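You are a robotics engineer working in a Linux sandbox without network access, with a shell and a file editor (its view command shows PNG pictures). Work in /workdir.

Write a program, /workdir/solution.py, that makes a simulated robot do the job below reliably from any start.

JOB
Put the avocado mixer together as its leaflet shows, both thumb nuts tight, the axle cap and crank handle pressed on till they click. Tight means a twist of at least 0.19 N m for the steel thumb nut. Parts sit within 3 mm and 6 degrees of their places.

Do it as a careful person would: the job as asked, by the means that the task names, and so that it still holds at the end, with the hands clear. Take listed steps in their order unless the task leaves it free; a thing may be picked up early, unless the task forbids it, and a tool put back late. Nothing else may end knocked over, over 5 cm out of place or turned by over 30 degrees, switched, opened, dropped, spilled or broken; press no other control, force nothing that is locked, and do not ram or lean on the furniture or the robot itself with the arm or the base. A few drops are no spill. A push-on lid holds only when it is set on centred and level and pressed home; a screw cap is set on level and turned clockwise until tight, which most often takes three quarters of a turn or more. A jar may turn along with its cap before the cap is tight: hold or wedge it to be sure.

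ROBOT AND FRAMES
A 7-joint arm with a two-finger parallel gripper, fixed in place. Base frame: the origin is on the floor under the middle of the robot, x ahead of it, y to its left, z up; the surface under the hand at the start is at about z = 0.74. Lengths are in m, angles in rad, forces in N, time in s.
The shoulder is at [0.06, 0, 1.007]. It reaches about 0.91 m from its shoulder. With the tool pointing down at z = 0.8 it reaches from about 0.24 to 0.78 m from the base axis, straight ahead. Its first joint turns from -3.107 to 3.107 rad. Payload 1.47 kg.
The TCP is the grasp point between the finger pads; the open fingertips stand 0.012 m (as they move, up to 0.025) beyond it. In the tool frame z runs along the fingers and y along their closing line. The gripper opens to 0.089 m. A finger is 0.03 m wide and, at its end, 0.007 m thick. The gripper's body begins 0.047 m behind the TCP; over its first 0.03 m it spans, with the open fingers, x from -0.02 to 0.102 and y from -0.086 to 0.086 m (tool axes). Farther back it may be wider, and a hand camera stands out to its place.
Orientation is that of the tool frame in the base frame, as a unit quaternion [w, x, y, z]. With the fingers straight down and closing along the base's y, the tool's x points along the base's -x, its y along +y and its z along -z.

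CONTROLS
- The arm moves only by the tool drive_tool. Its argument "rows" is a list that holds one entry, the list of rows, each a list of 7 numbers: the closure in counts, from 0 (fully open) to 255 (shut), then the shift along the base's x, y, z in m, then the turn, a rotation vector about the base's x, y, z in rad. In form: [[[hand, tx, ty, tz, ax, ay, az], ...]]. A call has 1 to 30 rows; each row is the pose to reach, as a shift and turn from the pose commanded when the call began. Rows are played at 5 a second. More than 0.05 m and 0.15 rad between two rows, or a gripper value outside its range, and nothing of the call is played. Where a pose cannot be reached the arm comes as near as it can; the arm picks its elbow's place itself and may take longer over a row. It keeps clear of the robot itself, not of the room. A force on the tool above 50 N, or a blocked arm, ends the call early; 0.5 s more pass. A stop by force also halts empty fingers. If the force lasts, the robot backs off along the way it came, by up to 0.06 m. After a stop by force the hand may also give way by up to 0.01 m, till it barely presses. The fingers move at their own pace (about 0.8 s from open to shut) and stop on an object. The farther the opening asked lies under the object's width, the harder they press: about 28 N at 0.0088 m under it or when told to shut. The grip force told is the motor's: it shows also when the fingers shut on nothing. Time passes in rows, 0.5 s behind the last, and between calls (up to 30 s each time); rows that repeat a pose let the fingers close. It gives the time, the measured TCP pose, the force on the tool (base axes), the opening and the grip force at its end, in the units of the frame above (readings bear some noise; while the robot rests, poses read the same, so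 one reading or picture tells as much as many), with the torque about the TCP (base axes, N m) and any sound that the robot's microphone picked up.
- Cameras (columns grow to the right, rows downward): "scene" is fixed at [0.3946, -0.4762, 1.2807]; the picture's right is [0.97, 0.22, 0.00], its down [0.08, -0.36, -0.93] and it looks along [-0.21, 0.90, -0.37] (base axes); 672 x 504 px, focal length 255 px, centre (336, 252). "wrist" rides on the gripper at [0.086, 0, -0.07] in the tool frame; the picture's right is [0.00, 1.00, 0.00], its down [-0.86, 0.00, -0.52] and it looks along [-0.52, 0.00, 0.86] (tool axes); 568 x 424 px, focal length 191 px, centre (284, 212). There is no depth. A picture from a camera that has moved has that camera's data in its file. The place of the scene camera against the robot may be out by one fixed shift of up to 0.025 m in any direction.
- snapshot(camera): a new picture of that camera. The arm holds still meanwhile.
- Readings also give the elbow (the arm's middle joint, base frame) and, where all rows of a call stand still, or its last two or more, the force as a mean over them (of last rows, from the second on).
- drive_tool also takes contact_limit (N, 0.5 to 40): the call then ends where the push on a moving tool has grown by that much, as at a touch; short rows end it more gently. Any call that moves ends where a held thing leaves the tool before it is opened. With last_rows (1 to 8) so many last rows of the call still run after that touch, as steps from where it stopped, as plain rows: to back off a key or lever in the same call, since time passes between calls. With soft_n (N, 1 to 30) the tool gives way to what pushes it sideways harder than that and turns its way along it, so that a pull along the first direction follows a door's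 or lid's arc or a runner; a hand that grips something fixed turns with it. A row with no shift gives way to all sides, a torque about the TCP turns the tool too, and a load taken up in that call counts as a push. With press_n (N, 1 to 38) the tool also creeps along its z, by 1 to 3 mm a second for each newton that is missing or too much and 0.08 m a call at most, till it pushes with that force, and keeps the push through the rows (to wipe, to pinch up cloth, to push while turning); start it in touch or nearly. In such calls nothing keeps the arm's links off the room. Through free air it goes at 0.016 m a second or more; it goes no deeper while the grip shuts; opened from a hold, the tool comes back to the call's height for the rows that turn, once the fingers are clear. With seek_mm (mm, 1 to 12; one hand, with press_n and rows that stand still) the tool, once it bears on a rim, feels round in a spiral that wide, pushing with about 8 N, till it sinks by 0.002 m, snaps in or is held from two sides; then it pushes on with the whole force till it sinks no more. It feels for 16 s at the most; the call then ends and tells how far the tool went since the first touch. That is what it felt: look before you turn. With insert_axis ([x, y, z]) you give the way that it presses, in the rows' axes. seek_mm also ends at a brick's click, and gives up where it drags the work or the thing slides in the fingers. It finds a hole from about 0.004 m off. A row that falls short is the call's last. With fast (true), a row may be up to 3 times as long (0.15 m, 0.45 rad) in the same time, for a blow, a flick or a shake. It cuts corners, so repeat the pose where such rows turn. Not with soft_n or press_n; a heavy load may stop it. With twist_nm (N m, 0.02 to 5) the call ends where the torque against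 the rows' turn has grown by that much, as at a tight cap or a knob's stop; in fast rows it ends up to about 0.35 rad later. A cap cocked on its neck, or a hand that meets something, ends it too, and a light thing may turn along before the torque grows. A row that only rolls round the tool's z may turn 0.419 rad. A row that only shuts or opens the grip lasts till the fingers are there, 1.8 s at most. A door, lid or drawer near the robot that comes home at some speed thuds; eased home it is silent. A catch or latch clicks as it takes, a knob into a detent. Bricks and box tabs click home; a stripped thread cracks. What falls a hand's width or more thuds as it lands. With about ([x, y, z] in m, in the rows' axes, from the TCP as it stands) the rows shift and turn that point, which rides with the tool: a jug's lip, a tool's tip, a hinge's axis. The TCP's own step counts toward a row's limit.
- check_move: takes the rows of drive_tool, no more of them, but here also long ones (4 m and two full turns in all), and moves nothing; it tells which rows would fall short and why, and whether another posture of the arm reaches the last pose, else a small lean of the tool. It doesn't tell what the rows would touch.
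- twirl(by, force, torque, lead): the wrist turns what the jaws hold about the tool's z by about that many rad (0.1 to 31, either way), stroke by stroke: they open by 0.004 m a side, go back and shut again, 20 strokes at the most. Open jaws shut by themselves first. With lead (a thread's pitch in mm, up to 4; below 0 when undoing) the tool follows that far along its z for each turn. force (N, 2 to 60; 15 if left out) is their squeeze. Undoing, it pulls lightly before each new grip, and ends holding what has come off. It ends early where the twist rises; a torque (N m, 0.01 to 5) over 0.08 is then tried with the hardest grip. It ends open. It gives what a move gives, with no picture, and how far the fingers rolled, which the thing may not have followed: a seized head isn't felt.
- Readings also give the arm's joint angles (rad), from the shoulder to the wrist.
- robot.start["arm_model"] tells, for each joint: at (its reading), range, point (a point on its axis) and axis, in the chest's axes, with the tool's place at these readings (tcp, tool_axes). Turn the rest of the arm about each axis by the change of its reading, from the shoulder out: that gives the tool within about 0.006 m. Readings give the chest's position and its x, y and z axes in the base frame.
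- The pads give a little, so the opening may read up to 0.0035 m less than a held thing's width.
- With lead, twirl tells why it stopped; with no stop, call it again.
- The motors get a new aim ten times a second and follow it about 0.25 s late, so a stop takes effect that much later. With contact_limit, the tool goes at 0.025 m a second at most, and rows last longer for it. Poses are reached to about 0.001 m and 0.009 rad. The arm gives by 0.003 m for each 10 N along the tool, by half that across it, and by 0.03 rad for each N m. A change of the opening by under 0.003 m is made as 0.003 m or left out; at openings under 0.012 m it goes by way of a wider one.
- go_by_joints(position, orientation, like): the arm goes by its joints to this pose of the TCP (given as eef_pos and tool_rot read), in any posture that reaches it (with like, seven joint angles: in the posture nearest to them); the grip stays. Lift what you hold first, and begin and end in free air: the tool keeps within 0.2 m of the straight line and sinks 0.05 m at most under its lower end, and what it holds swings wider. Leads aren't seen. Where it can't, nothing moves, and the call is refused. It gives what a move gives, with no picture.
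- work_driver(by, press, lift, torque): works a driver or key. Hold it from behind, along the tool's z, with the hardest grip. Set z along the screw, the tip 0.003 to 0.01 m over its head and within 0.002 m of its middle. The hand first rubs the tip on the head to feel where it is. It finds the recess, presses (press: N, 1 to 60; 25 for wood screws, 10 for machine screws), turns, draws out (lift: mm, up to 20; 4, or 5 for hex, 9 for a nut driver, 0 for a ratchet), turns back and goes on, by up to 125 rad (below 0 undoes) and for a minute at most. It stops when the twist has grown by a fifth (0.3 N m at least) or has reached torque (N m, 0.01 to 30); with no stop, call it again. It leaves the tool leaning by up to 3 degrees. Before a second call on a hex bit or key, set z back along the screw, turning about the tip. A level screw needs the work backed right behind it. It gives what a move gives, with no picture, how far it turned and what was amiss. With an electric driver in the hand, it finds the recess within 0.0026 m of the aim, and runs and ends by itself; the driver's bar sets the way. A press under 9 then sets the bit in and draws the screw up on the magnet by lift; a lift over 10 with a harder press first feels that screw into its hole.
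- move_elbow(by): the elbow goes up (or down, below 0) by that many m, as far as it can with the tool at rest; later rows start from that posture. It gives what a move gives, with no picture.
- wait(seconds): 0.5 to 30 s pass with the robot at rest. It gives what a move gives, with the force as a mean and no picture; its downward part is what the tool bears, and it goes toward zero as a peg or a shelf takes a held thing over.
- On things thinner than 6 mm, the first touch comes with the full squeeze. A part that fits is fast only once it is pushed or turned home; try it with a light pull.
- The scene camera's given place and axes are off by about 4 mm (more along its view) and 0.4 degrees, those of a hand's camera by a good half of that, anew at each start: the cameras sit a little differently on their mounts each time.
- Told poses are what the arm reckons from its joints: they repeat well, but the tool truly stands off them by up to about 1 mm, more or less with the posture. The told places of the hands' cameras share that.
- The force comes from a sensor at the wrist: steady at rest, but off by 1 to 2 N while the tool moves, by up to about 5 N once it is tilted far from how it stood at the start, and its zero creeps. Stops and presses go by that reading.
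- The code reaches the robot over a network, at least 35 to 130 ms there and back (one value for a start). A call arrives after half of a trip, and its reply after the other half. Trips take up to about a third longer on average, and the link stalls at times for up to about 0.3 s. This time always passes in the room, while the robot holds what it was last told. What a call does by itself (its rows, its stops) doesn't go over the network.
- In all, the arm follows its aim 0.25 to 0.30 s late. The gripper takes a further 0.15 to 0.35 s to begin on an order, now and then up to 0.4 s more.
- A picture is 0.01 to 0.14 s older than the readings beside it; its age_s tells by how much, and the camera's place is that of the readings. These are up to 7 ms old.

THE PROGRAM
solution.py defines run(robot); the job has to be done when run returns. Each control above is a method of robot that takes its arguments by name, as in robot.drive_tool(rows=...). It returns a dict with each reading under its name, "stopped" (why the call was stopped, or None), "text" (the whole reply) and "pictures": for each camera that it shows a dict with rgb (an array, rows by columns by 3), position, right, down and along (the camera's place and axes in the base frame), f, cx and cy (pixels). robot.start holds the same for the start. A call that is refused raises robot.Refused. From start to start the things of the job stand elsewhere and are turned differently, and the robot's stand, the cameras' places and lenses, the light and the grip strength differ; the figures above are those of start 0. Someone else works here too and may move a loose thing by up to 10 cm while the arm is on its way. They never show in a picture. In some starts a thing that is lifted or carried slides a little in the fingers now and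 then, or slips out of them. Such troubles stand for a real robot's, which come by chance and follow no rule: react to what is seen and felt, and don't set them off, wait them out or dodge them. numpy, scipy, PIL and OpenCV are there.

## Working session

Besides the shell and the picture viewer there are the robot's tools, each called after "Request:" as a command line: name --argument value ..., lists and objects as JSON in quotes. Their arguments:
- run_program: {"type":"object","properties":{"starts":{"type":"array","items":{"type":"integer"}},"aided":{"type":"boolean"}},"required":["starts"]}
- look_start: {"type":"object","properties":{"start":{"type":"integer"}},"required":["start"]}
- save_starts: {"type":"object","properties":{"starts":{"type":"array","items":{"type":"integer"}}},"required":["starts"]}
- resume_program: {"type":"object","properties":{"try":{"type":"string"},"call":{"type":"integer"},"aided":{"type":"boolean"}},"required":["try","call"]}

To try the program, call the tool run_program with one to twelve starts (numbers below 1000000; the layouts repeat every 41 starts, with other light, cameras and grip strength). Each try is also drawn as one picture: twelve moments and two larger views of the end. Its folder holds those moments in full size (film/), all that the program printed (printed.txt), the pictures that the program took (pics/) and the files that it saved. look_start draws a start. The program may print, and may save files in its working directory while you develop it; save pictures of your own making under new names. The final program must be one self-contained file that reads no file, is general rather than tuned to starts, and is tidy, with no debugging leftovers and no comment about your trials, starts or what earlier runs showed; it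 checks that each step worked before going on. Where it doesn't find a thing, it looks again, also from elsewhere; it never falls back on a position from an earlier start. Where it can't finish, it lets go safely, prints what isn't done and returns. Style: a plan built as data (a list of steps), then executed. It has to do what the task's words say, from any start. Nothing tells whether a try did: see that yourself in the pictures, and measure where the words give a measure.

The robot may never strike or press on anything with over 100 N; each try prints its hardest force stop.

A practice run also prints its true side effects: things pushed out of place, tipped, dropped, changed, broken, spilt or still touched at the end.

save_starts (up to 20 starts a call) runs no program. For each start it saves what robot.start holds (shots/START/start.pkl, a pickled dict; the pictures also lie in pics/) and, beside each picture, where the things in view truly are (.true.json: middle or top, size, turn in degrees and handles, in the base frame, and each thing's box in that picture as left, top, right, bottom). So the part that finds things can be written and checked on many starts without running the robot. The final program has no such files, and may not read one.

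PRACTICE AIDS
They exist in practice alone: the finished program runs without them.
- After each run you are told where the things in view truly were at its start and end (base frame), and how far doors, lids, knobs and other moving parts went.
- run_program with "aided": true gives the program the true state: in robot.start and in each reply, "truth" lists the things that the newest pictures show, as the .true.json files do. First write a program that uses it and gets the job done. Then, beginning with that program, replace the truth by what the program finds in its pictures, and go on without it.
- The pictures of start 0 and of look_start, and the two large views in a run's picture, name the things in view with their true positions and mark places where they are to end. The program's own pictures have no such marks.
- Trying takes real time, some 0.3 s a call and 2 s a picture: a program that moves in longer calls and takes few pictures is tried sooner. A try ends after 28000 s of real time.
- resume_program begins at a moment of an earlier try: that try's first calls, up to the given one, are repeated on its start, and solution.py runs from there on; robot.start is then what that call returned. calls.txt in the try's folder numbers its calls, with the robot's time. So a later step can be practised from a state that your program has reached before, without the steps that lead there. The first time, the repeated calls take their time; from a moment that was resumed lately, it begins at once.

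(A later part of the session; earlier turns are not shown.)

```bash
cd /workdir/dev; wc -l src/*; cat src/60_eye.py
```

```text
   122 src/10_base.py
   117 src/20_shapes.py
   163 src/25_parts.py
   196 src/30_vision.py
   200 src/35_finder.py
   243 src/40_arm.py
   121 src/45_relief.py
   108 src/50_bench.py
    53 src/55_pilot.py
   259 src/60_eye.py
   266 src/70_grasp.py
   369 src/80_skills.py
    63 src/90_plan.py
  2280 total


# ---------------------------------------------------------------- looking

CAMERA = np.array([0.086, 0.0, -0.07])
ANY_HAND = hand_skin(14 * MM, 50 * MM, FULL_OPENING)
SURVEY_HEIGHT = 1.04
SURVEY_RINGS = ((0.42, 90, (62, 34, 6, -22)), (0.63, -90, (-58, -36, -14, 8, 30)))


def first_direction(views):
    """The azimuth at which the views show green things on the blue table."""
    chart = Chart(SHOULDER, 0.9, 0.01)
    green, table = (cv2.blur(chart.shares(views, colour, [TABLE + 0.01])[0], (size, size))
                    for colour, size in (("green", 15), ("table", 41)))
    return azimuth(chart.places().reshape(-1, 3)[np.argmax(green * table)])


class Eye:
    """Takes pictures with the hand camera and keeps the bench true to them."""

    def __init__(self, pilot):
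        self.pilot, self.arm, self.bench = pilot, pilot.arm, pilot.bench
        self.correction = Pose()
        self.direction = first_direction([View(picture) for picture in self.arm.robot.start["pictures"].values()])
        self.overview = []

    def shoot(self, with_load=False):
        screens = [(hand_shape(self.arm.opening), self.arm.here)]
        if self.pilot.part and not with_load:
            screens.append((self.pilot.part.bulk, self.arm.here @ self.pilot.hold))
        return View(self.arm.robot.snapshot(camera="wrist")["pictures"]["wrist"], self.correction, screens)

    def raised(self, tool, relief):
        """The pose, raised till the hand is well clear at any opening."""
        points = np.vstack([tool(self.pilot.loaded(ANY_HAND)), forearm_skin(tool)])
        return tool.shifted(UP * max(0, relief.depth(relief.wide, points) + 13 * MM))

    def viewpoint(self, point, yaw, beyond, height, relief):
        """A tool pose with the camera that high over a point and that far beyond it, or as near to that as can be."""
        for pitch, back in ((0, 0), (14, 0), (28, 0.035), (42, 0.08)):
            tool = pointing_down(np.zeros(3), yaw, pitch * DEG)
            tool = self.raised(tool.shifted(point + (beyond - back) * heading(yaw) + height * UP - tool(CAMERA)), relief)
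            if stretch(tool) < ARM_REACH:
                break
        return within_reach(self.raised(within_reach(tool), relief))

    def shoot_from(self, tools):
        views = []
        for tool in tools:
            self.pilot.go_over(tool, down=True)
            views.append(self.shoot())
        return views

    def look_at(self, point, height=0.125):
        """Two views of a point, one from above and one aslant."""
        relief, outward = self.bench.relief(), azimuth(point)
        side = np.sign(wrap(lean_of(self.arm.aim)[1] - outward)) or 1
        return self.shoot_from(self.viewpoint(point, outward + way * 35 * DEG, beyond, height, relief)
                               for way, beyond in ((side, 0.055), (-side, 0.0)))

    def look_round(self):
        """Views of the whole table."""
        relief = self.bench.relief()
        self.overview = self.shoot_from(
            within_reach(self.raised(pointing_down(at_height(SHOULDER + r * heading(az), SURVEY_HEIGHT), az + roll * DEG), relief))
            for r, roll, angles in SURVEY_RINGS for az in self.direction + np.array(angles) * DEG)
        self.bench.note_table(self.overview)

    def find_stand(self):
        stand = self.bench.stand
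        for direction in (self.direction, 45 * DEG, -45 * DEG, 110 * DEG, -110 * DEG):
            self.direction = direction
            self.look_round()
            score, pose = self.bench.search(stand, self.overview, SHOULDER + 0.45 * heading(direction), 0.6)
            if score > 0.08:
                break
        else:
            raise Trouble("the stand is nowhere to be seen")
        if abs(wrap(azimuth(pose.p) - self.direction)) > 15 * DEG:
            self.direction = azimuth(pose.p)
            self.look_round()
        self.correction = calibrate([(stand.shape, pose, np.array([4, 4, 0.01, 0.01, 0.01, 2]))], best_views(self.overview, pose.p, 5))
        self.apply_correction(self.overview)
        stand.pose = refine(stand.shape, upright(at_height(pose.p, TABLE), pose.yaw), best_views(self.overview, pose.p, 5), ON_TABLE)

    def apply_correction(self, views):
        for view in views:
            view.pose = view.told @ self.correction

    def take_stock(self):
        """Finds all loose things in the overview and maps the rest."""
        for part in self.bench.known(self.bench.stand):
            if not part.seat:
                part.pose = None
        self.bench.find_missing(self.overview, SHOULDER + 0.45 * heading(self.direction), 0.6)
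        self.bench.note_ground(self.overview)

    def calibrate(self):
        """Finds the camera's offset by rolling the hand close over a bar."""
        bench, stand = self.bench, self.bench.stand
        for bar in (bench.parts["top plate"], bench.parts["gear deck"]):
            if bar.pose and radius(bar.middle) < 0.68:
                relief, outward = bench.relief(), azimuth(bar.middle)
                views = self.shoot_from(within_reach(self.raised(pointing_down(bar.middle + 0.06 * UP, outward + roll * DEG), relief))
                                        for roll in (-135, -45, 45, 135))
                if self.examine(bar, views):
                    things = [(stand.shape, stand.pose, np.array(ON_TABLE)), (bar.shape, bar.pose, np.array([3, 3, 3, 2, 2, 2]))]
                    self.correction = calibrate(things, views + best_views(self.overview, stand.pose.p, 6))
                    return self.apply_correction(self.overview)

    def examine(self, part, views):
        """Measures a part where it is thought to be. Returns whether it is there."""
        bench, spot = self.bench, part.middle
        others, enough = nearby(bench.screens(part), spot), 0.27
        if (part.home or bench.over_stand(spot)) and part.pose.tilt < 10 * DEG:
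            levels, enough = [part.pose.p[2]], max(enough, 0.75 * part.fit * part.handled)
            turns = [part.pose.turned(UP * angle * DEG) for angle in (range(-6, 7, 3) if part.period == HALF else [0])]
            pose = slide(part.shape, turns, views, grid(12 * MM, 1 * MM), others)
        else:
            levels = [TABLE, *part.ledges]
            kept = settle(part, part.pose, views, others)
            score, pose = max(bench.search(part, views, spot, 0.025, spots=2), (likeness(part, kept, views, others), kept),
                              key=lambda entry: entry[0])
            log("   search", part.name, "%.2f" % score, pose is kept)  #D
            if score < 0.2 or (score < 0.5 and self.mistaken(part, score, views)):
                return False
        part.pose = measure(part, pose, views, others, levels)
        part.fit = agreement(part.shape, part.pose, views, others)
        return part.fit > enough

    def mistaken(self, part, score, views):
        """Whether another loose part fits better where this one is thought to be; that one is then noted there."""
        spot, part.pose = part.middle, None
        for rival in self.bench.parts.values():
            if rival.colour == part.colour and rival.shape is not part.shape and rival.grips and not (rival.seat or rival.home):
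                better, pose = self.bench.search(rival, views, spot, 0.015, spots=1)
                if better > 1.1 * score and np.linalg.norm(pose(rival.shape.middle) - spot) < 0.015:
                    rival.pose, rival.absent = pose, []
                    return True
        return False

    def relocate(self, part, views, centre, reach):
        """Looks for a part round a point; one that came in a holder is first sought by that."""
        bench = self.bench
        part.pose = None
        if part.home and not part.handled:
            holder = bench.parts[part.home[0]]
            for guest in bench.guests(holder):
                guest.pose = None
            score, pose = bench.search(holder, views, centre, reach + 0.05)
            if score > 0.08:
                holder.pose = pose
                bench.fill_holder(holder, views)
        else:
            score, pose = bench.search(part, views, centre, reach)
            part.pose = pose if score > 0.06 else None

    def locate(self, part):
        """Finds the exact pose of a loose part, looking ever more widely if it isn't where it was."""
        for attempt in range(9):
            if attempt in (1, 2) and part.last_seen is not None:
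                self.relocate(part, self.look_at(at_height(part.last_seen, TABLE), 0.17 + 0.06 * attempt), part.last_seen, 0.15 * attempt)
            elif attempt in (4, 7):
                part.absent, part.handled = [], part.handled or attempt == 7
                self.direction += (5 if attempt == 4 else -10) * DEG
                self.look_round()
                self.take_stock()
            elif attempt:
                self.relocate(part, self.overview, SHOULDER + 0.45 * heading(self.direction), 0.6)
            if part.pose:
                spot = part.middle
                if self.examine(part, self.look_at(at_height(spot, part.pose(part.shape.corners)[:, 2].max()))):
                    part.absent, part.last_seen = [], part.middle
                    return
                log("   not at", part.name, spot.round(3), attempt)  #D
                part.pose, part.last_seen = None, spot if attempt == 0 else part.last_seen
                part.absent += [spot] if attempt else []
        raise Trouble("it is nowhere to be seen")

    def still_there(self, part):
        """Whether a new picture shows the part where it was measured."""
        views, others = [self.shoot()], nearby(self.bench.screens(part), part.middle)
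        shifts = grid(8 * MM, 0.8 * MM)
        scores = agreement(part.shape, part.pose, views, others, shifts)
        close = scores[np.linalg.norm(shifts, axis=1) < 2.5 * MM].max()
        log("   there? %.2f of %.2f, fit %.2f" % (close, scores.max(), part.fit), (shifts[scores.argmax()] / MM).round(1))  #D
        return close > max(0.85 * scores.max(), 0.45 * part.fit)

    def check_hold(self):
        """Corrects the pose of the part in the fingers, if a picture shows that it has slid."""
        pilot, tool, view = self.pilot, self.arm.here, self.shoot(with_load=True)
        shape, pivot, believed = pilot.part.shape, pilot.grasp.contact, tool @ pilot.hold

        def fit(option):
            return agreement(shape, option, [view], shifts=grid(1.5 * MM, 0.75 * MM)).max()

        kept = max(fit(believed.shifted(UP * rise * MM)) for rise in (-1, 0, 1))
        slid = [believed.shifted(UP * rise * MM) for rise in (*range(-15, -2), 3, 4, 5)]
        turned = [believed.turned(tool.R[:, 1] * sign * angle * DEG, believed(pivot)).shifted(UP * rise * MM)
                  for sign in (1, -1) for angle in (3, 4.5, 6, 8, 10, 13, 16, 20) for rise in (0, -6)]
        options = [(1.1 * kept, believed)] + [(fit(pose), pose) for pose in slid] + [(fit(pose) / 1.08, pose) for pose in turned]
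        pose = max(options, key=lambda option: option[0])[1]
        if pilot.grasp.grip.wall:
            pose = refine(shape, pose, [view], (1, 2, 0.5, 2, 2, 0.3), pivot=pivot, axes=tool.R, reaches=(3, 2, 1.5, 1.5))
        log("   hold %.2f %.2f" % (kept, max(option[0] for option in options[1:])), ((pose(pivot) - believed(pivot)) @ tool.R / MM).round(1), (turn_vector(pose.R @ believed.R.T) @ tool.R / DEG).round(1))  #D
        pilot.hold = tool.inverse() @ pose
        view.clear &= 1 - view.outline([(pilot.part.bulk, pose)])
        return view

    def stand_fit(self, pose, views):
        fitted = [(part.shape, pose @ part.seat) for part in self.bench.known() if part.seat]
        return agreement(self.bench.stand.shape, pose, views, fitted)

    def stand_stayed(self, view):
        stand = self.bench.stand
        scores = [self.stand_fit(stand.pose.shifted(shift), [view]) for shift in grid(1.5 * MM, 1.5 * MM)]
        log("   stand stayed? %.2f of %.2f" % (max(scores), stand.fit))  #D
        return max(scores) > 0.5 * stand.fit

    def track_stand(self, views, reach=3 * MM):
        """Measures the stand anew, and seeks it farther off if it isn't within reach of where it was."""
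        bench, stand = self.bench, self.bench.stand
        fitted = [(part.shape, part.pose) for part in bench.known() if part.seat]
        turns = [stand.pose.turned(UP * angle) for angle in np.linspace(-1, 1, 2 * int(reach / (2 * MM)) + 1) * reach / 0.12]
        pose = refine(stand.shape, slide(stand.shape, turns, views, grid(reach, 1.5 * MM), fitted), views, ON_TABLE, fitted)
        if self.stand_fit(pose, views) < 0.7 * stand.fit:
            found = matches(stand, views, stand.pose.p, 0.14, {TABLE: bench.searched}, [], 3)
            poses = [upright(at_height(other.p, TABLE), pose.yaw + wrap(other.yaw - pose.yaw, HALF)) for _, other in found]
            pose = max([pose] + [refine(stand.shape, other, views, ON_TABLE) for other in poses], key=lambda p: self.stand_fit(p, views))
        jump = np.linalg.norm(pose(stand.shape.corners) - stand.pose(stand.shape.corners), axis=1).max()
        bench.move_stand(pose if jump > 1.2 * MM or not stand.fit else stand.pose.towards(pose, 0.5))
        stand.fit = self.stand_fit(stand.pose, views)
        log("   stand jump %.1f fit %.2f" % (jump / MM, stand.fit))  #D

    def inspect(self, x=0.0, reach=3 * MM):
        """Looks at the stand, about x along it, and measures it and the parts on it that guide others."""
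        bench, stand = self.bench, self.bench.stand
        top = max([TABLE + 0.12] + [part.top[2] for part in bench.known() if part.seat])
        views = self.look_at(at_height(stand.pose(EX * x), top), 0.13)
        self.track_stand(views, reach)
        for part in bench.known():
            if part.seat and part.name in GUIDES:
                start = upright(stand.pose(part.seat.p), part.pose.yaw)
                spread = (0.7, 0.7, 0.7, 1, 1, 5) if part.name != "gear deck" else (0.7, 0.7, 0.7, 0.5, 0.2, 0.3)
                part.pose = refine(part.shape, start, views, spread, bench.screens(part), pivot=np.zeros(3), reaches=(3, 2, 1.5, 1.5))
        return views

    def seated(self, part, seat, views, short=0.0):
        """Whether the views show a part on its seat, or at most that much short of it. Otherwise it is noted where they show it."""
        others = nearby(self.bench.screens(part), seat.p)
        starts = [slide(part.shape, [seat], views, np.arange(*heights)[:, None] * MM * UP, others) for heights in ((-4, 3), (3, 80))]
        poses = [refine(part.shape, pose, views, (1.5, 1.5, 2, 2, 2, 4 if part.period else 0.01), others) for pose in starts]
        scores = [agreement(part.shape, pose, views, others) for pose in poses]
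        best = int(scores[1] > 1.15 * scores[0])
        log("   seated? %.2f %.2f" % tuple(scores), *(((p.p - seat.p) / MM).round(1) for p in poses), "tilt %.1f" % (poses[best].tilt / DEG))  #D
        part.pose, part.fit = poses[best] if scores[best] > 0.22 else None, scores[best]
        off = poses[best].p - seat.p
        return bool(part.pose) and np.hypot(*off[:2]) < 3 * MM and off[2] < 2.5 * MM + short and part.pose.tilt < 5.5 * DEG
```

```bash
cd /workdir/dev; cat src/80_skills.py src/90_plan.py
```

```text
# ---------------------------------------------------------------- doing the steps

SEATED = 1.5 * MM
THREAD = 1.1 * MM
SNUG, TIGHT = 0.11, 0.23
TWISTS = [(angle * DEG, np.zeros(3)) for angle in (7, -7, 14, -14, 21, -21, 28, -28, 0)]
HOPS = [(0, shift) for shift in (*circle(1.4, 0, count=6), *circle(2.8, 0, count=10), np.zeros(3))]


@dataclass
class Step:
    """A part goes straight down to a place (mm) on another. It first meets that part entry mm above the place.
    yaw: its turn (deg) on the stand; keyed: it has to match the hexagon that it goes on.
    finish: the Fitter's method that brings it home, from up to short mm above its place."""
    part: str
    onto: str
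    place: tuple
    entry: float
    yaw: float = 0
    keyed: bool = False
    finish: str = None
    short: float = 0


class Fitter:
    """Carries out the steps."""

    def __init__(self, robot):
        self.arm, self.bench = Arm(robot), Bench()
        self.pilot, self.planner = Pilot(self.arm, self.bench), Planner(self.bench)
        self.eye = Eye(self.pilot)
        self.spin = 0

    def prepare(self):
        """Finds everything and brings the stand within reach, with its crank end to the robot."""
        arm, eye, stand = self.arm, self.eye, self.bench.stand
        arm.move(arm.aim.at(max(arm.aim.p[2], SURVEY_HEIGHT)))
        arm.unwind(1.0)
        eye.find_stand()
        eye.take_stock()
        eye.calibrate()
        eye.inspect(reach=8 * MM)
        self.draw_near()
        if abs(wrap(stand.pose.yaw - azimuth(stand.pose.p) + 150 * DEG)) > 90 * DEG:
            stand.pose = stand.pose.turned(UP * HALF)

    def draw_near(self):
        for _ in range(9):
            pulls = plan_pulls(self.bench) if overreach(self.bench.stand.pose) > 15 * MM else []
            log("pulls", "%.0f" % (overreach(self.bench.stand.pose) / MM), [(side, round(angle / DEG)) for side, angle in pulls])  #D
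            if not (pulls and self.drag(pulls)):
                return

    def drag(self, pulls):
        """Makes the first few pulls at the stand. Returns whether a post could be held for them."""
        arm, stand, (side, first) = self.arm, self.bench.stand, pulls[0]
        shifts = [PULL * heading(angle) for _, angle in
                  itertools.takewhile(lambda pull: pull[0] == side and abs(wrap(pull[1] - first)) < 70 * DEG, pulls[:4])]
        tool = pulling_pose(self.bench, side, sum(shifts))
        if not tool:
            return False
        arm.order_opening(30 * MM)
        self.pilot.go_over(tool)
        if self.pilot.descend(tool, 5):
            arm.set_opening(0)
            zero, start = arm.rest(), arm.here.p
            path = [tool.shifted(shift) for shift in np.cumsum(shifts, 0)]
            arm.touch(path[-1], 20, path[:-1])
            log("   dragged", arm.force.round(1), arm.reply["ft_torque"], arm.stop[:40], "w %.1f" % (arm.opening / MM))  #D
            arm.push(0, zero)
            log("   DRAG", side, stand.pose.p[:2].round(4), "%.1f" % (stand.pose.yaw / DEG), (arm.here.p - start)[:2].round(4), "tool %.0f" % (lean_of(tool)[1] / DEG))  #D
            for _ in range(4):
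                self.bench.move_stand(trailed(stand.pose, side, flat(arm.here.p - start) / 4))
            arm.set_opening(30 * MM)
        arm.lift(0.065)
        self.eye.inspect(reach=20 * MM)
        log("   DRAGGED", stand.pose.p[:2].round(4), "%.1f" % (stand.pose.yaw / DEG))  #D
        return True

    def pick(self, part, grasp):
        arm, pilot, tool = self.arm, self.pilot, part.pose @ grasp.tool
        arm.order_opening(grasp.opened)
        pilot.go_over(tool)
        if not self.eye.still_there(part):
            raise Trouble("it has been moved")
        part.failed.append(tool)
        if not pilot.descend(tool, 5) and np.linalg.norm(arm.here.p - tool.p) > 2.5 * MM:
            raise Trouble("the fingers met something on their way down")
        miss = (tool.p - arm.here.p) @ tool.R * (1, 0, 1)
        arm.set_opening(0)
        log("   picked w %.1f" % (arm.opening / MM), (miss / MM).round(1), arm.force.round(1))  #D
        if not max(grasp.width - 4 * MM, 2 * MM) < arm.opening < grasp.width + 3 * MM:
            if arm.opening < 1.5 * MM:
                part.absent, part.pose = [part.middle], None
            arm.set_opening(grasp.opened)
            raise Trouble("the fingers did not close on it as they should")
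        pilot.carry(part, grasp, grasp.tool.inverse().shifted(miss))
        part.pose, part.handled, arm.clicked = None, True, False
        if not arm.lift(0.028):
            raise Trouble("it does not come up")
        part.failed.pop()

    def let_go(self, opening):
        """Opens the fingers, and notes the part where it was."""
        part = self.pilot.part
        part.pose = self.arm.here @ self.pilot.hold
        part.last_seen = part.middle
        self.pilot.carry(None)
        self.arm.set_opening(opening)

    def put_down(self, tool):
        """Sets the part in the fingers on the table, with the tool in that pose or higher."""
        grasp = self.pilot.grasp
        self.pilot.go_over(tool)
        self.pilot.descend(tool.shifted(-UP * 0.7 * MM), 4)
        self.let_go(grasp.opened)
        self.arm.lift(0.03)

    def barred_parts(self):
        """The small parts that will be hard to get at once the mixer has grown."""
        return [part for part in self.bench.known() if part.spare and radius(part.middle) > 0.66 and self.bench.behind_stand(part.middle)]

    def bring_forward(self, part):
        self.eye.locate(part)
        plan = self.planner.to_table(part, HIT)
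        if plan:
            self.pick(part, plan[0])
            self.put_down(plan[1])

    def fetch(self, part, step):
        """Picks a part up for its step, first setting it upright or nearer if need be. Returns the turn that it will have on its seat."""
        for moves in range(5):
            self.eye.locate(part)
            seat = self.seat_for(step)[0]
            plan = self.planner.to_seat(part, seat, step.entry * MM, MILD)
            if not plan and (part.home or (moves and part.pose.tilt < 25 * DEG)):
                plan = self.planner.to_seat(part, seat, step.entry * MM, STEEP)
            detour = None if plan or part.home else self.planner.to_table(part, np.inf if moves else HIT)
            plan = plan or detour or self.planner.to_seat(part, seat, step.entry * MM, STEEP)
            if not plan:
                break
            grasp, tool = plan
            self.pick(part, grasp)
            if not detour:
                return wrap((tool @ grasp.tool.inverse()).yaw - seat.yaw)
            self.put_down(tool)
        raise Trouble("there is no way to take it to its place")

    def seat_for(self, step, spin=0.0):
        """A part's pose on its seat, and how far to the side of that its way down begins."""
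        stand, onto, place = self.bench.stand, self.bench.parts[step.onto], np.array(step.place) * MM
        point = at_height(onto.pose(place), stand.pose((onto.seat or Pose())(place))[2])
        yaw = stand.pose.yaw + step.yaw * DEG
        yaw += wrap(onto.pose.yaw - yaw, HEX) if step.keyed else 0
        return upright(point, yaw + spin), flat(onto.pose.axis) * step.entry * MM

    def bring(self, step):
        """Takes the part in the fingers over its seat and lowers it. Returns how high it is left, or None if it met nothing."""
        pilot, eye = self.pilot, self.eye
        for look in range(2):
            seat, lead = self.seat_for(step, self.spin)
            pilot.go_over((seat @ pilot.hold.inverse()).shifted(lead + UP * (step.entry + 6) * MM))
            if eye.stand_stayed(eye.check_hold()) or look:
                break
            eye.inspect()
        return self.lower(step, seat @ pilot.hold.inverse(), lead)

    def lower(self, step, goal, lead):
        arm, entry, enough = self.arm, step.entry * MM, SEATED + step.short * MM

        def gap():
            return arm.here.p[2] - goal.p[2]

        def misses(pose, via=()):
            return arm.touch(pose.at(goal.p[2] - 9 * MM), 6, via) and (arm.force - zero)[2] < 2.5

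        self.pilot.descend(goal.shifted(lead + UP * (entry + 5 * MM)), 6)
        zero = arm.rest()
        missed = misses(goal, [goal.shifted(lead + UP * max(entry - 3 * MM, 0))])
        remedies = [TWISTS] * step.keyed + [HOPS, None]
        for _ in range(12):
            log("   gap %.1f" % (gap() / MM), ((arm.here.p - goal.p)[:2] / MM).round(1), (arm.force - zero).round(1), "clicked" * arm.clicked)  #D
            if missed or gap() < enough:
                break
            before = gap()
            for _ in range(2):
                arm.push(10, zero)
            if before - gap() < 0.8 * MM:
                if not remedies:
                    break
                self.probe(remedies.pop(0), zero)
            missed = gap() > enough and misses(arm.aim)
        if np.linalg.norm(arm.force - zero) > 3:
            arm.push(1, zero)
        return None if missed else gap()

    def probe(self, offsets, zero):
        """Sets the part down anew at these (turn, shift) offsets till it drops in. Without any, the arm feels round by itself."""
        arm = self.arm
        if not offsets:
            return self.seek(zero)
        arm.push(0, zero)
        start, axis = arm.aim, (arm.here @ self.pilot.hold).p
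        for angle, shift in offsets:
            tried = start.turned(UP * angle, axis).shifted(shift)
            if reachable(tried):
                arm.play(through([arm.aim, arm.aim.at(start.p[2] + 2 * MM), tried.shifted(UP * 2 * MM)]))
                arm.touch(tried.shifted(-UP * 8 * MM), 6)
                log("   twist", round(angle / DEG), (shift[:2] / MM).round(1), "%.1f" % ((arm.here.p[2] - start.p[2]) / MM))  #D
                if arm.here.p[2] < start.p[2] - 2.5 * MM:
                    return

    def seek(self, zero):
        self.arm.push(3, zero)
        self.arm.play([self.arm.aim] * 5, press_n=10, seek_mm=4, insert_axis=[0, 0, -1])
        log("   seek", self.arm.stop[:70])  #D
        self.arm.push(3, zero)

    def press(self, part, opening, till_click=False):
        """Presses a part down with the fingertips till it is home or clicks. Returns whether it did."""
        arm, home = self.arm, self.bench.stand.pose(part.seat(part.shape.peak))
        arm.lift(0.02)
        tool = self.planner.to_press(at_height(home, part.top[2]), opening)
        if not tool:
            raise Trouble("there is no room to press it home")
        arm.set_opening(opening)
        self.pilot.go_over(tool)
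        self.pilot.descend(tool.shifted(UP * 5 * MM), 6)
        zero, force, done = arm.rest(), 14, False
        arm.touch(tool.shifted(-UP * 15 * MM), 5)
        for _ in range(30):
            before = arm.here.p[2]
            arm.push(force, zero)
            gap = arm.here.p[2] - tool.p[2] + part.top[2] - home[2]
            log("   press", force, "gap %.1f" % (gap / MM), (arm.force - zero).round(1), "clicked" * arm.clicked)  #D
            stalled = before - arm.here.p[2] < 0.4 * MM and (arm.force - zero)[2] > force - 4
            done = arm.clicked if till_click else stalled and gap < 0.3 * MM
            if done or (stalled and force > 40):
                break
            force += 7 * stalled
        arm.push(0, zero)
        part.pose = self.bench.stand.pose @ part.seat
        return done

    def press_in(self, part):
        self.press(part, 13.5 * MM)

    def click_on(self, part):
        part.fast = self.arm.clicked or self.press(part, 0, till_click=True)
        if not part.fast:
            raise Trouble("it did not click")

    def screw_on(self, nut):
        """Turns a nut down in strokes, each as long as there is room for, and tightens it."""
        arm, stroke = self.arm, self.planner.to_screw(nut)
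        if not stroke:
            raise Trouble("there is no room to turn it")
        (start, angle), axis = stroke, self.bench.stand.pose(nut.seat.p)
        opened, swing = (nut.grips[0].width + 7) * MM, 0.35 if start.axis[2] < -0.999 else 0.14
        log("   stroke %.0f from %.0f lean %.0f" % (angle / DEG, wrist_turn(start) / DEG, 180 - start.tilt / DEG))  #D

        def strokes(first, last, step, sink=0.0):
            angles = np.linspace(first, last, int(np.ceil(abs(last - first) / step)) + 1)[1:]
            return [start.turned(-UP * a, axis).shifted(-UP * sink * (0.6 + a / FULL)) for a in angles]

        def grip():
            arm.set_opening(0)
            if arm.opening < 22 * MM:
                raise Trouble("it is not on its post")

        def go_back(gone):
            arm.set_opening(opened)
            arm.follow(line(arm.aim, start.turned(-UP * gone, axis)) + strokes(gone, 0, swing))

        def run_down():
            """A quick stroke. Returns whether the torque stopped it."""
            grip()
            arm.play(strokes(0, angle, swing, THREAD), twist_nm=SNUG)
            gone, stopped = wrap(lean_of(start)[1] - lean_of(arm.aim)[1] - angle / 2) + angle / 2, "torque" in arm.stop
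            log("   turn %.0f" % (gone / DEG), stopped, arm.torque[2], arm.force.round(1))  #D
            go_back(gone)
            return stopped

        def tighten():
            """A slow stroke, in which the fingers slip in the end. Returns the torque that the nut bore before that."""
            by, zero, torques = min(angle, 56 * DEG), arm.torque[2], []
            grip()
            for pose in strokes(0, by, 7 * DEG, THREAD):
                arm.play([pose])
                torques.append(arm.torque[2] - zero)
            log("   tighten", zero, np.round(torques, 2))  #D
            go_back(by)
            return max(torques[:-2])

        arm.lift(0.015)
        self.pilot.go_over(start)
        if not self.pilot.descend(start, 5):
            raise Trouble("the fingers met something beside it")
        zero = arm.rest()
        grip()
        centring = flat(arm.rest() - zero) / SIDE_STIFFNESS
        start, axis = start.shifted(centring), axis + centring
        for _ in range(int(9 * FULL / angle)):
            if run_down() and any(tighten() > TIGHT for _ in range(2)):
                nut.pose, nut.fast = self.bench.stand.pose @ nut.seat, True
                return
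        raise Trouble("it does not get tight")

    def place(self, part, step):
        """Takes a part to its seat and lets it go there; one that sticks is lifted off and tried again."""
        if self.pilot.part is not part:
            self.spin = self.fetch(part, step)
        for last in (False, False, True):
            gap = self.bring(step)
            if gap is not None and gap < max(SEATED + step.short * MM, last * (step.entry - 3) * MM):
                self.let_go(self.pilot.grasp.eased)
                part.seat = self.bench.stand.pose.inverse() @ upright(self.seat_for(step)[0].p, part.pose.yaw)
                return
            self.arm.lift((step.entry + 8) * MM - (gap or 0))
            self.eye.inspect(self.bench.stand.pose.inverse()(self.seat_for(step)[0].p)[0], 5 * MM)
        raise Trouble("it does not go on")

    def sits(self, part, seat, short=0.0):
        """Whether a part is on a seat, given in the stand's frame, by feel or else by sight. Notes the outcome."""
        stand = self.bench.stand
        views = self.eye.inspect(0.7 * seat.p[0])
        guide = part.seat and part.name in GUIDES and part.pose
        pose = upright(stand.pose(seat.p), (guide or stand.pose @ seat).yaw)
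        part.seat = seat if part.fast or self.eye.seated(part, pose, views, short) else None
        if part.seat:
            part.pose = guide or pose
        return bool(part.seat)

    def fit(self, step):
        """Does one step and checks it. A part that was let go or lost over the stand in an earlier try may be in place."""
        part, stand = self.bench.parts[step.part], self.bench.stand
        if not (part.fast or self.pilot.part) and part.last_seen is not None and self.bench.over_stand(part.last_seen):
            self.sits(part, part.seat or stand.pose.inverse() @ self.seat_for(step)[0], step.short * MM)
        if step.part == "gear deck" and not (part.seat or self.pilot.part):
            self.draw_near()
        if not part.seat:
            self.place(part, step)
        if step.finish and not part.fast:
            getattr(self, step.finish)(part)
        self.arm.lift(0.025)
        if not self.sits(part, part.seat):
            raise Trouble("it does not sit in its place")

    def recover(self):
        """Frees the hand after a trouble: a part that is still held is set down on a bare spot, or else where it came from."""
        arm, pilot, part = self.arm, self.pilot, self.pilot.part
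        if part and not arm.held_width:
            part.last_seen = (arm.here @ pilot.hold)(part.shape.middle)
            if np.linalg.norm(flat(part.last_seen - pilot.source(part.shape.middle))) < 0.02:
                part.pose = pilot.source
            pilot.carry(None)
        elif part:
            arm.lift(0.02)
            self.put_down(self.planner.out_of_hand(part, pilot.grasp, arm.here.p) or pilot.source @ pilot.grasp.tool)
        arm.lift(0.02)

    def withdraw(self):
        """Takes the empty hand up and back from the mixer."""
        self.recover()
        outward = azimuth(self.arm.aim.p)
        rest = pointing_down(at_height(SHOULDER + 0.38 * heading(outward), SURVEY_HEIGHT), outward)
        self.pilot.go_over(within_reach(rest), down=True)


# ---------------------------------------------------------------- the leaflet

PLAN = [
    Step("bowl", "stand", (0, 0, 10), 4),
    Step("paddle", "stand", (0, 0, 14), 22),
    Step("splash guard", "paddle", (0, 0, 66), 74),
    Step("gear deck", "stand", (0, 0, 112), 70),
    Step("bushing", "paddle", (0, 0, 100), 40, finish="press_in", short=7.5),
    Step("short axle", "gear deck", (32, 0, 2), 10),
    Step("crank axle", "gear deck", (64, 0, 1.5), 10),
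    Step("small gear", "paddle", (0, 0, 118), 22, keyed=True),
    Step("double gear", "short axle", (0, 0, 10), 43),
    Step("drive gear", "crank axle", (0, 0, 10.5), 81, keyed=True),
    Step("first sleeve", "stand", (-POST, 0, 124), 58),
    Step("second sleeve", "stand", (POST, 0, 124), 58),
    Step("top plate", "stand", (0, 0, 162), 43),
    Step("first nut", "stand", (-POST, 0, 168), 14, finish="screw_on", short=7),
    Step("second nut", "stand", (POST, 0, 168), 14, finish="screw_on", short=7),
    Step("crank arm", "crank axle", (0, 0, 54.5), 37, yaw=180, keyed=True),
    Step("handle", "crank arm", (52, 0, 25.5), 16.5, finish="click_on", short=6),
    Step("cap", "crank axle", (0, 0, 80.5), 10.5, finish="click_on", short=4),
]
TRIES = 5


def attempt(fitter, action, *arguments):
    """Tries an action a few times, freeing the hand after each trouble. Returns the last trouble, or None."""
    for _ in range(TRIES):
        try:
            return action(*arguments)
        except (Trouble, fitter.arm.robot.Refused) as error:
            trouble = error
            log("  TROUBLE", error)  #D
        for _ in range(2):
            try:
                fitter.recover()
                break
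            except (Trouble, fitter.arm.robot.Refused):
                log("  TROUBLE in recover")  #D
                continue
    return trouble


def run(robot):
    fitter = Fitter(robot)
    left = list(PLAN)
    trouble = None if dev_resume(fitter, left) else attempt(fitter, fitter.prepare)  #D
    trouble = attempt(fitter, fitter.prepare)  #F
    for part in [] if trouble else fitter.barred_parts():
        attempt(fitter, fitter.bring_forward, part)
    while left and not trouble:
        dev_step(fitter, left)  #D
        trouble = attempt(fitter, fitter.fit, left[0])
        if not trouble:
            left.pop(0)
    attempt(fitter, fitter.withdraw)
    dev_end(fitter)  #D
    if left:
        print(f"Stopped at the {left[0].part}: {trouble}. Not fitted: {', '.join(step.part for step in left)}.")
    else:
        print("The mixer is put together.")
```

```bash
cd /workdir/dev; cat src/35_finder.py src/50_bench.py
```

```text
# ---------------------------------------------------------------- finding parts

class Chart:
    """A square grid of cells over the table; the first index runs along x."""

    def __init__(self, centre, reach, step):
        self.step, self.side = step, 2 * int(reach / step) + 1
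        self.corner = flat(centre) - step * (self.side // 2) * (EX + EY)

    def cells(self, points):
        return np.round((points[..., :2] - self.corner[:2]) / self.step).clip(0, self.side - 1).astype(np.int32)

    def places(self):
        ticks = np.arange(self.side, dtype=np.float32) * self.step
        return self.corner.astype(np.float32) + np.stack(np.meshgrid(ticks, ticks, 0, indexing="ij"), -1)[:, :, 0]

    def around(self, centre, reach):
        mask = np.zeros((self.side, self.side), np.uint8)
        return cv2.circle(mask, self.cells(centre)[::-1].tolist(), round(reach / self.step), 1, -1) > 0

    def read(self, layer, points):
        cells = self.cells(points)
        return layer[cells[..., 0], cells[..., 1]]

    def project(self, view, image, z):
        """An image of a view as it falls on the level z."""
        lens = np.array([[view.f, 0, view.centre[0]], [0, view.f, view.centre[1]], [0, 0, 1]])
        plane = np.array([EY * self.step, EX * self.step, at_height(self.corner, z) - view.pose.p]).T
        return cv2.warpPerspective(image, lens @ view.pose.R.T @ plane, (self.side, self.side),
                                   flags=cv2.INTER_LINEAR | cv2.WARP_INVERSE_MAP)

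    def nearness(self, view):
        """A weight for each cell that grows with the size at which the view shows it."""
        rays = self.places() + (UP * TABLE - view.pose.p).astype(np.float32)
        return (rays @ view.pose.axis.astype(np.float32) > 0) / np.square(rays).sum(-1)

    def shares(self, views, colour, levels):
        """For each level, how much the views that see a cell show that colour there."""
        sums = np.zeros((len(levels), self.side, self.side, 2), np.float32)
        for view in views:
            weight = self.nearness(view)[..., None]
            image = np.dstack([view.colours[colour] * view.clear, 255 * view.clear])
            for layer, z in zip(sums, levels):
                layer += weight * self.project(view, image, z)
        return sums[..., 0] / (sums[..., 1] + 1e-3)


WORLD = Chart(SHOULDER, 0.98, 2 * MM)


def probes(shape, rotation, step):
    """For a shape that lies so turned on the level zero: its pose, points inside it and points just beside it."""
    corners = shape.corners @ rotation.T
    low, high = corners.min(0), corners.max(0)
    ticks = [np.arange(low[i] - 3 * step, high[i] + 3 * step, step / 2) for i in (0, 1)]
    levels = low[2] + np.arange(1, np.clip(round((high[2] - low[2]) / step), 1, 14) + 1) * step - step / 2
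    lattice = np.stack(np.meshgrid(*ticks, levels, indexing="ij"), -1)
    distance = shape.distance(lattice.reshape(-1, 3) @ rotation).reshape(lattice.shape[:-1])
    beside = (distance > 0.8 * step) & (distance < 2.2 * step) & (distance.min(2, keepdims=True) > 0.8 * step)
    inside = lattice[distance < max(-0.3 * step, distance.min() / 2)]
    anchor = at_height(inside[np.argmin(np.linalg.norm(inside - np.median(inside, 0), axis=1))], low[2])
    chance = np.random.default_rng(0)
    return Pose(-anchor, rotation), *(chance.permutation(points)[:60] - anchor for points in (inside, lattice[beside]))


def guesses(part, views, centre, reach, levels):
    """Rough poses of a part within reach of a point, the likeliest first, by where the views show its colour.
    levels holds, for each height at which it may rest, the cells of the world where it may."""
    step = float(np.clip(part.shape.size / 14, 2 * MM if reach < 0.05 else 3 * MM, 6 * MM))
    layouts = [probes(part.shape, lying(*rest), step) for rest in part.rests]
    everything = np.vstack([points for _, *both in layouts for points in both])
    chart = Chart(centre, reach + np.hypot(*everything[:, :2].T).max() + 3 * step, step)
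    depth = int((everything[:, 2].max() + max(levels) - min(levels)) / step) + 2
    volume = chart.shares(views, part.colour, min(levels) + step * (np.arange(depth) + 0.5))
    places = chart.places()
    searched = {level: chart.around(centre, reach) & WORLD.read(cells, places) for level, cells in levels.items()}
    found = []
    for (rest, inside, beside), level in itertools.product(layouts, levels):
        lift = round((level - min(levels)) / step)
        axial = inside[np.argmin(np.hypot(*inside[:, :2].T))]
        cells = np.flatnonzero(searched[level] & (volume[lift + int(axial[2] / step)] > 0.25))
        spots = places.reshape(-1, 3)[cells]
        span = FULL if 0.1 < rest.tilt < 3 else part.period if part.period > HEX else 1e-3
        for yaw in np.arange(0, span if len(cells) else 0, min(20 * DEG, 2 * step / part.shape.size)):
            scores = 0
            for sign, points in ((1, inside), (-1, beside)):
                i, j, k = np.round(points @ turn(UP * yaw).T / step - (0, 0, 0.5)).astype(int).T
                scores += sign * volume.ravel()[cells[:, None] + ((k + lift) * chart.side + i) * chart.side + j].mean(1)
            for _ in range(5):
                best = np.argmax(scores)
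                found.append((float(scores[best]), upright(at_height(spots[best], level), yaw) @ rest))
                scores[np.linalg.norm(spots - spots[best], axis=1) < 0.02] = -1
    return sorted((entry for entry in found if entry[0] > 0.1), key=lambda entry: -entry[0])


def alike(part, a, b, distance, angle):
    """Whether two poses of a part are about the same, its symmetry aside."""
    between = a.inverse() @ b
    return (np.linalg.norm(a(part.shape.middle) - b(part.shape.middle)) < distance and between.tilt < angle
            and (part.period <= HEX or abs(wrap(between.yaw, part.period)) < angle))


def distinct(part, ranked, spots):
    """The best guesses at so many spots, with two at the most for each way of lying there."""
    groups = []
    for score, pose in ranked:
        group = next((group for group in groups if alike(part, pose, group[0], 0.9 * part.shape.size + 5 * MM, FULL)), None)
        if group is None and len(groups) < spots and score > 0.5 * ranked[0][0]:
            groups.append([pose])
        elif group and score > 0.3 * ranked[0][0]:
            kin = [other for other in group if np.allclose(other.R[2], pose.R[2])]
            if len(kin) < 2 and not any(alike(part, pose, other, 0.4 * part.shape.size, 50 * DEG) for other in kin):
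                group.append(pose)
    return [pose for group in groups for pose in group]


def best_views(views, point, count):
    seeing = [view for view in views if view.open_to(point[None])[0]]
    return sorted(seeing, key=lambda view: np.linalg.norm(view.pose.p - point))[:count]


def filling(part, pose, views):
    """How much more of the part's colour, and less of the table's, the views show within its outline than round it."""
    sums = np.full((2, 3), 1e-9)
    for view in views:
        inside = view.outline([(part.shape, pose)])
        width = max(2, round(5 * MM * view.f / np.linalg.norm(pose.p - view.pose.p)))
        for row, mask in zip(sums, (inside, cv2.dilate(inside, np.ones((2 * width + 1,) * 2, np.uint8)) - inside)):
            shown = (mask & view.clear) > 0
            row += view.colours[part.colour][shown].sum(), view.colours["table"][shown].sum(), 255 * shown.sum()
    own, table = sums[0, :2] / sums[0, 2] - sums[1, :2] / sums[1, 2]
    return float(np.sqrt(max(own, 0) * (0.35 + 0.65 * max(-table, 0))))


def likeness(part, pose, views, others):
    """How well a pose fits the views in edges and colour; parts are more often found the way they come."""
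    usual = abs(pose.tilt - np.hypot(*part.rests[0]) * DEG) < 10 * DEG
    return agreement(part.shape, pose, views, others) * filling(part, pose, views) * (1 if usual else 0.93)


def is_bar(part):
    return part.period == FULL and part.shape.size > 0.1


def settle(part, pose, views, others):
    """Pulls a rough pose of a resting part onto the edges."""
    lean = 8 if 0.1 < pose.tilt < 3 else 2 if part.period == FULL else 0.01
    spin = 12 if part.period > HEX or lean == 8 else 0.01
    reach = min(0.4 * part.shape.size, 0.4 * part.shape.height + 3 * MM, 32 * MM)
    if is_bar(part):
        pose = slide(part.shape, [pose], views, np.vstack([grid(6 * MM, 3 * MM) + x * MM * pose.R[:, 0] for x in range(-100, 101, 10)]), others)
    pose = slide(part.shape, [pose], views, grid(reach, min(reach / 4, 3 * MM)), others)
    return refine(part.shape, pose, views, (4, 4, min(lean, 1), lean, lean, spin), others, reaches=(4, 3, 2, 1.5))


def lying(roll, pitch):
    return turn(EY * pitch * DEG) @ turn(EX * roll * DEG)


def best_phase(part, pose, views, others):
    """Turns a hexagonal part to where its corners show, and slides or turns a bar to where its holes do."""
    if part.period == HEX:
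        turns = [pose.turned(pose.axis * angle * DEG) for angle in range(-30, 30, 5)]
        return slide(part.shape, turns, views, grid(0.6 * MM, 0.3 * MM), others)
    if is_bar(part):
        shifts = np.arange(-40, 40, 0.7)[:, None] * MM * pose.R[:, 0]
        return slide(part.shape, [pose, pose.turned(pose.axis * HALF)], views, shifts, others)
    return pose


def measure(part, pose, views, others, levels):
    """The exact pose of a resting part; one that seems to stand flat is taken to do so."""
    shape, spin = part.shape, 5 if part.period else 0.01
    pose = refine(shape, pose, views, (2, 2, 2, 5, 5, spin), others, axes=pose.R)
    pose = best_phase(part, pose, views, others)
    pose = refine(shape, pose, views, (1, 1, 1, 3, 3, spin), others, axes=pose.R, reaches=(2, 1.5, 1.5))
    if abs(pose.axis[2]) < np.cos(8 * DEG):
        return pose
    level = pose.turned(turn_vector(turn_between(pose.axis, UP * np.sign(pose.axis[2]))), pose(shape.middle))
    lowest = level(shape.corners)[:, 2].min()
    level = level.shifted(UP * (min(levels, key=lambda z: abs(z - lowest)) - lowest))
    level = refine(shape, level, views, (2, 2, 0.001, 0.001, 0.001, spin), others, reaches=(2, 1.5, 1.5))
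    return level if agreement(shape, level, views, others) > 0.9 * agreement(shape, pose, views, others) else pose


def matches(part, views, centre, reach, levels, others, spots):
    """Poses of a part that fit the views, as (likeness, pose), the best first."""
    found = []
    for pose in distinct(part, guesses(part, views, centre, reach, levels), spots):
        chosen = best_views(views, pose(part.shape.middle), 3)
        if chosen:
            pose = settle(part, pose, chosen, nearby(others, pose.p))
            found.append((likeness(part, pose, chosen, nearby(others, pose.p)), pose))
    return sorted(found, key=lambda entry: -entry[0])


def nearby(things, point):
    return [(shape, pose) for shape, pose in things if np.linalg.norm(pose(shape.middle) - point) < shape.size + 0.06]


# ---------------------------------------------------------------- what is known of the table

class Bench:
    """The parts with their poses, and the lie of the land round them."""

    def __init__(self):
        self.parts = make_parts()
        self.stand = self.parts["stand"]
        self.top = self.bare = self.searched = np.ones((WORLD.side, WORLD.side), bool)
        self.ground = np.full(self.top.shape, TABLE, np.float32)

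    def known(self, *skipped):
        return [part for part in self.parts.values() if part.pose and part not in skipped]

    def bulks(self, *skipped):
        return [(part.bulk, part.pose) for part in self.known(*skipped)]

    def screens(self, part):
        """The things that may hide some of a part."""
        return [(other.shape, other.pose) for other in self.known(part) if other.name != "bowl"]

    def relief(self, *skipped):
        return Relief(self.bulks(*skipped), self.ground)

    def note_table(self, views):
        """Limits the search for parts to the table top, a little overhang and what can be reached."""
        self.top = table_top(views)
        self.bare = sky(views, [], [0])[0] & self.top
        self.searched = (distance_to(self.top) < 0.03) & (distance_to(self.bare) < 0.075) & WORLD.around(SHOULDER, 0.89)

    def note_ground(self, views):
        """Maps what is no part. Where the table shows neither bare nor under a part, there is at least a low rack."""
        standing = [(shape, pose) for shape, pose in self.bulks() if pose(shape.corners)[:, 2].min() < TABLE + 5 * MM]
        self.bare |= cv2.dilate(covered(standing), disc(4)).astype(bool) & self.top
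        self.bare = cv2.morphologyEx(np.uint8(self.bare), cv2.MORPH_CLOSE, disc(2)) > 0
        self.ground = carve(views, self.bulks(), self.top)
        self.ground[self.top & ~self.bare & (self.ground < TABLE + RACK * MM)] = TABLE + RACK * MM

    def room(self, *skipped):
        """How far each cell lies from anything but bare table."""
        return distance_to(~self.bare | (covered(self.bulks(*skipped)) > 0))

    def clashes(self, part, pose):
        """Whether a part so posed would lie within another thing."""
        points = pose((part.shape.corners[::5] + part.shape.middle) / 2)
        inside = [shape.distance(other.inverse()(points)) < 1 * MM for shape, other in nearby(self.bulks(part), pose.p)]
        return bool(inside) and np.any(inside, 0).mean() > 0.3

    def levels(self, part, centre, reach):
        """The heights at which a part may rest near a point, each with the cells where it may."""
        tops = self.relief(part).exact
        slack = disc(4)
        levels = {TABLE: self.searched & (cv2.erode(tops, slack) == TABLE)}
        for level in part.ledges:
            support = np.abs(np.where(self.bare | (tops > TABLE), tops, TABLE + RACK * MM) - level) < 2 * MM
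            levels[level] = self.searched & (cv2.dilate(np.uint8(support), slack) > 0)
        wanted = WORLD.around(centre, reach)
        for spot in part.absent:
            wanted &= ~WORLD.around(spot, max(20 * MM, 0.7 * part.shape.size))
        return {level: cells & wanted for level, cells in levels.items() if level == TABLE or cells[wanted].any()}

    def search(self, part, views, centre, reach, spots=7):
        """The best (likeness, pose) of a part within reach of a point, clear of the other things."""
        found = matches(part, views, centre, reach, self.levels(part, centre, reach), self.screens(part), spots)
        return next((entry for entry in found if not self.clashes(part, entry[1])), (0, None))

    def over_stand(self, point):
        return self.stand.shape.distance(at_height(self.stand.pose.inverse()(point), 5 * MM)[None])[0] < 0

    def behind_stand(self, points):
        """Whether the mixer will stand between the robot and these points."""
        rays, stand = (points - SHOULDER)[..., :2], self.stand.pose.p
        lengths = np.linalg.norm(rays, axis=-1)
        return (lengths > radius(stand)) & (rays @ heading(azimuth(stand))[:2] > lengths * np.cos(24 * DEG))

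    def move_stand(self, pose):
        """Notes a new pose of the stand, with all that is fitted to it."""
        pose = upright(at_height(pose.p, TABLE), pose.yaw)
        shift, self.stand.pose = pose @ self.stand.pose.inverse(), pose
        for part in self.known():
            if part.seat:
                part.pose = shift @ part.pose

    def guests(self, holder):
        return [part for part in self.parts.values() if part.home and part.home[0] == holder.name and not part.handled]

    def fill_holder(self, holder, views):
        """Turns a holder the way round in which its parts show in their places, and notes them there."""
        guests, options = self.guests(holder), []
        for pose in (holder.pose, holder.pose.turned(UP * HALF)):
            places = [upright(pose(np.array(guest.home[1]) * MM), pose.yaw) for guest in guests]
            fits = [agreement(guest.shape, place, best_views(views, place.p, 4), shifts=grid(3 * MM, 1 * MM)).max()
                    for guest, place in zip(guests, places)]
            options.append((sum(fits), pose, places))
        _, holder.pose, places = max(options, key=lambda option: option[0])
        for guest, place in zip(guests, places):
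            guest.pose = place

    def find_missing(self, views, centre, reach):
        for part in self.parts.values():
            if part.pose is None and (part.handled or not part.home):
                score, pose = self.search(part, views, centre, reach)
                if score > 0.08:
                    part.pose = pose
                    if self.guests(part):
                        self.fill_holder(part, views)
```

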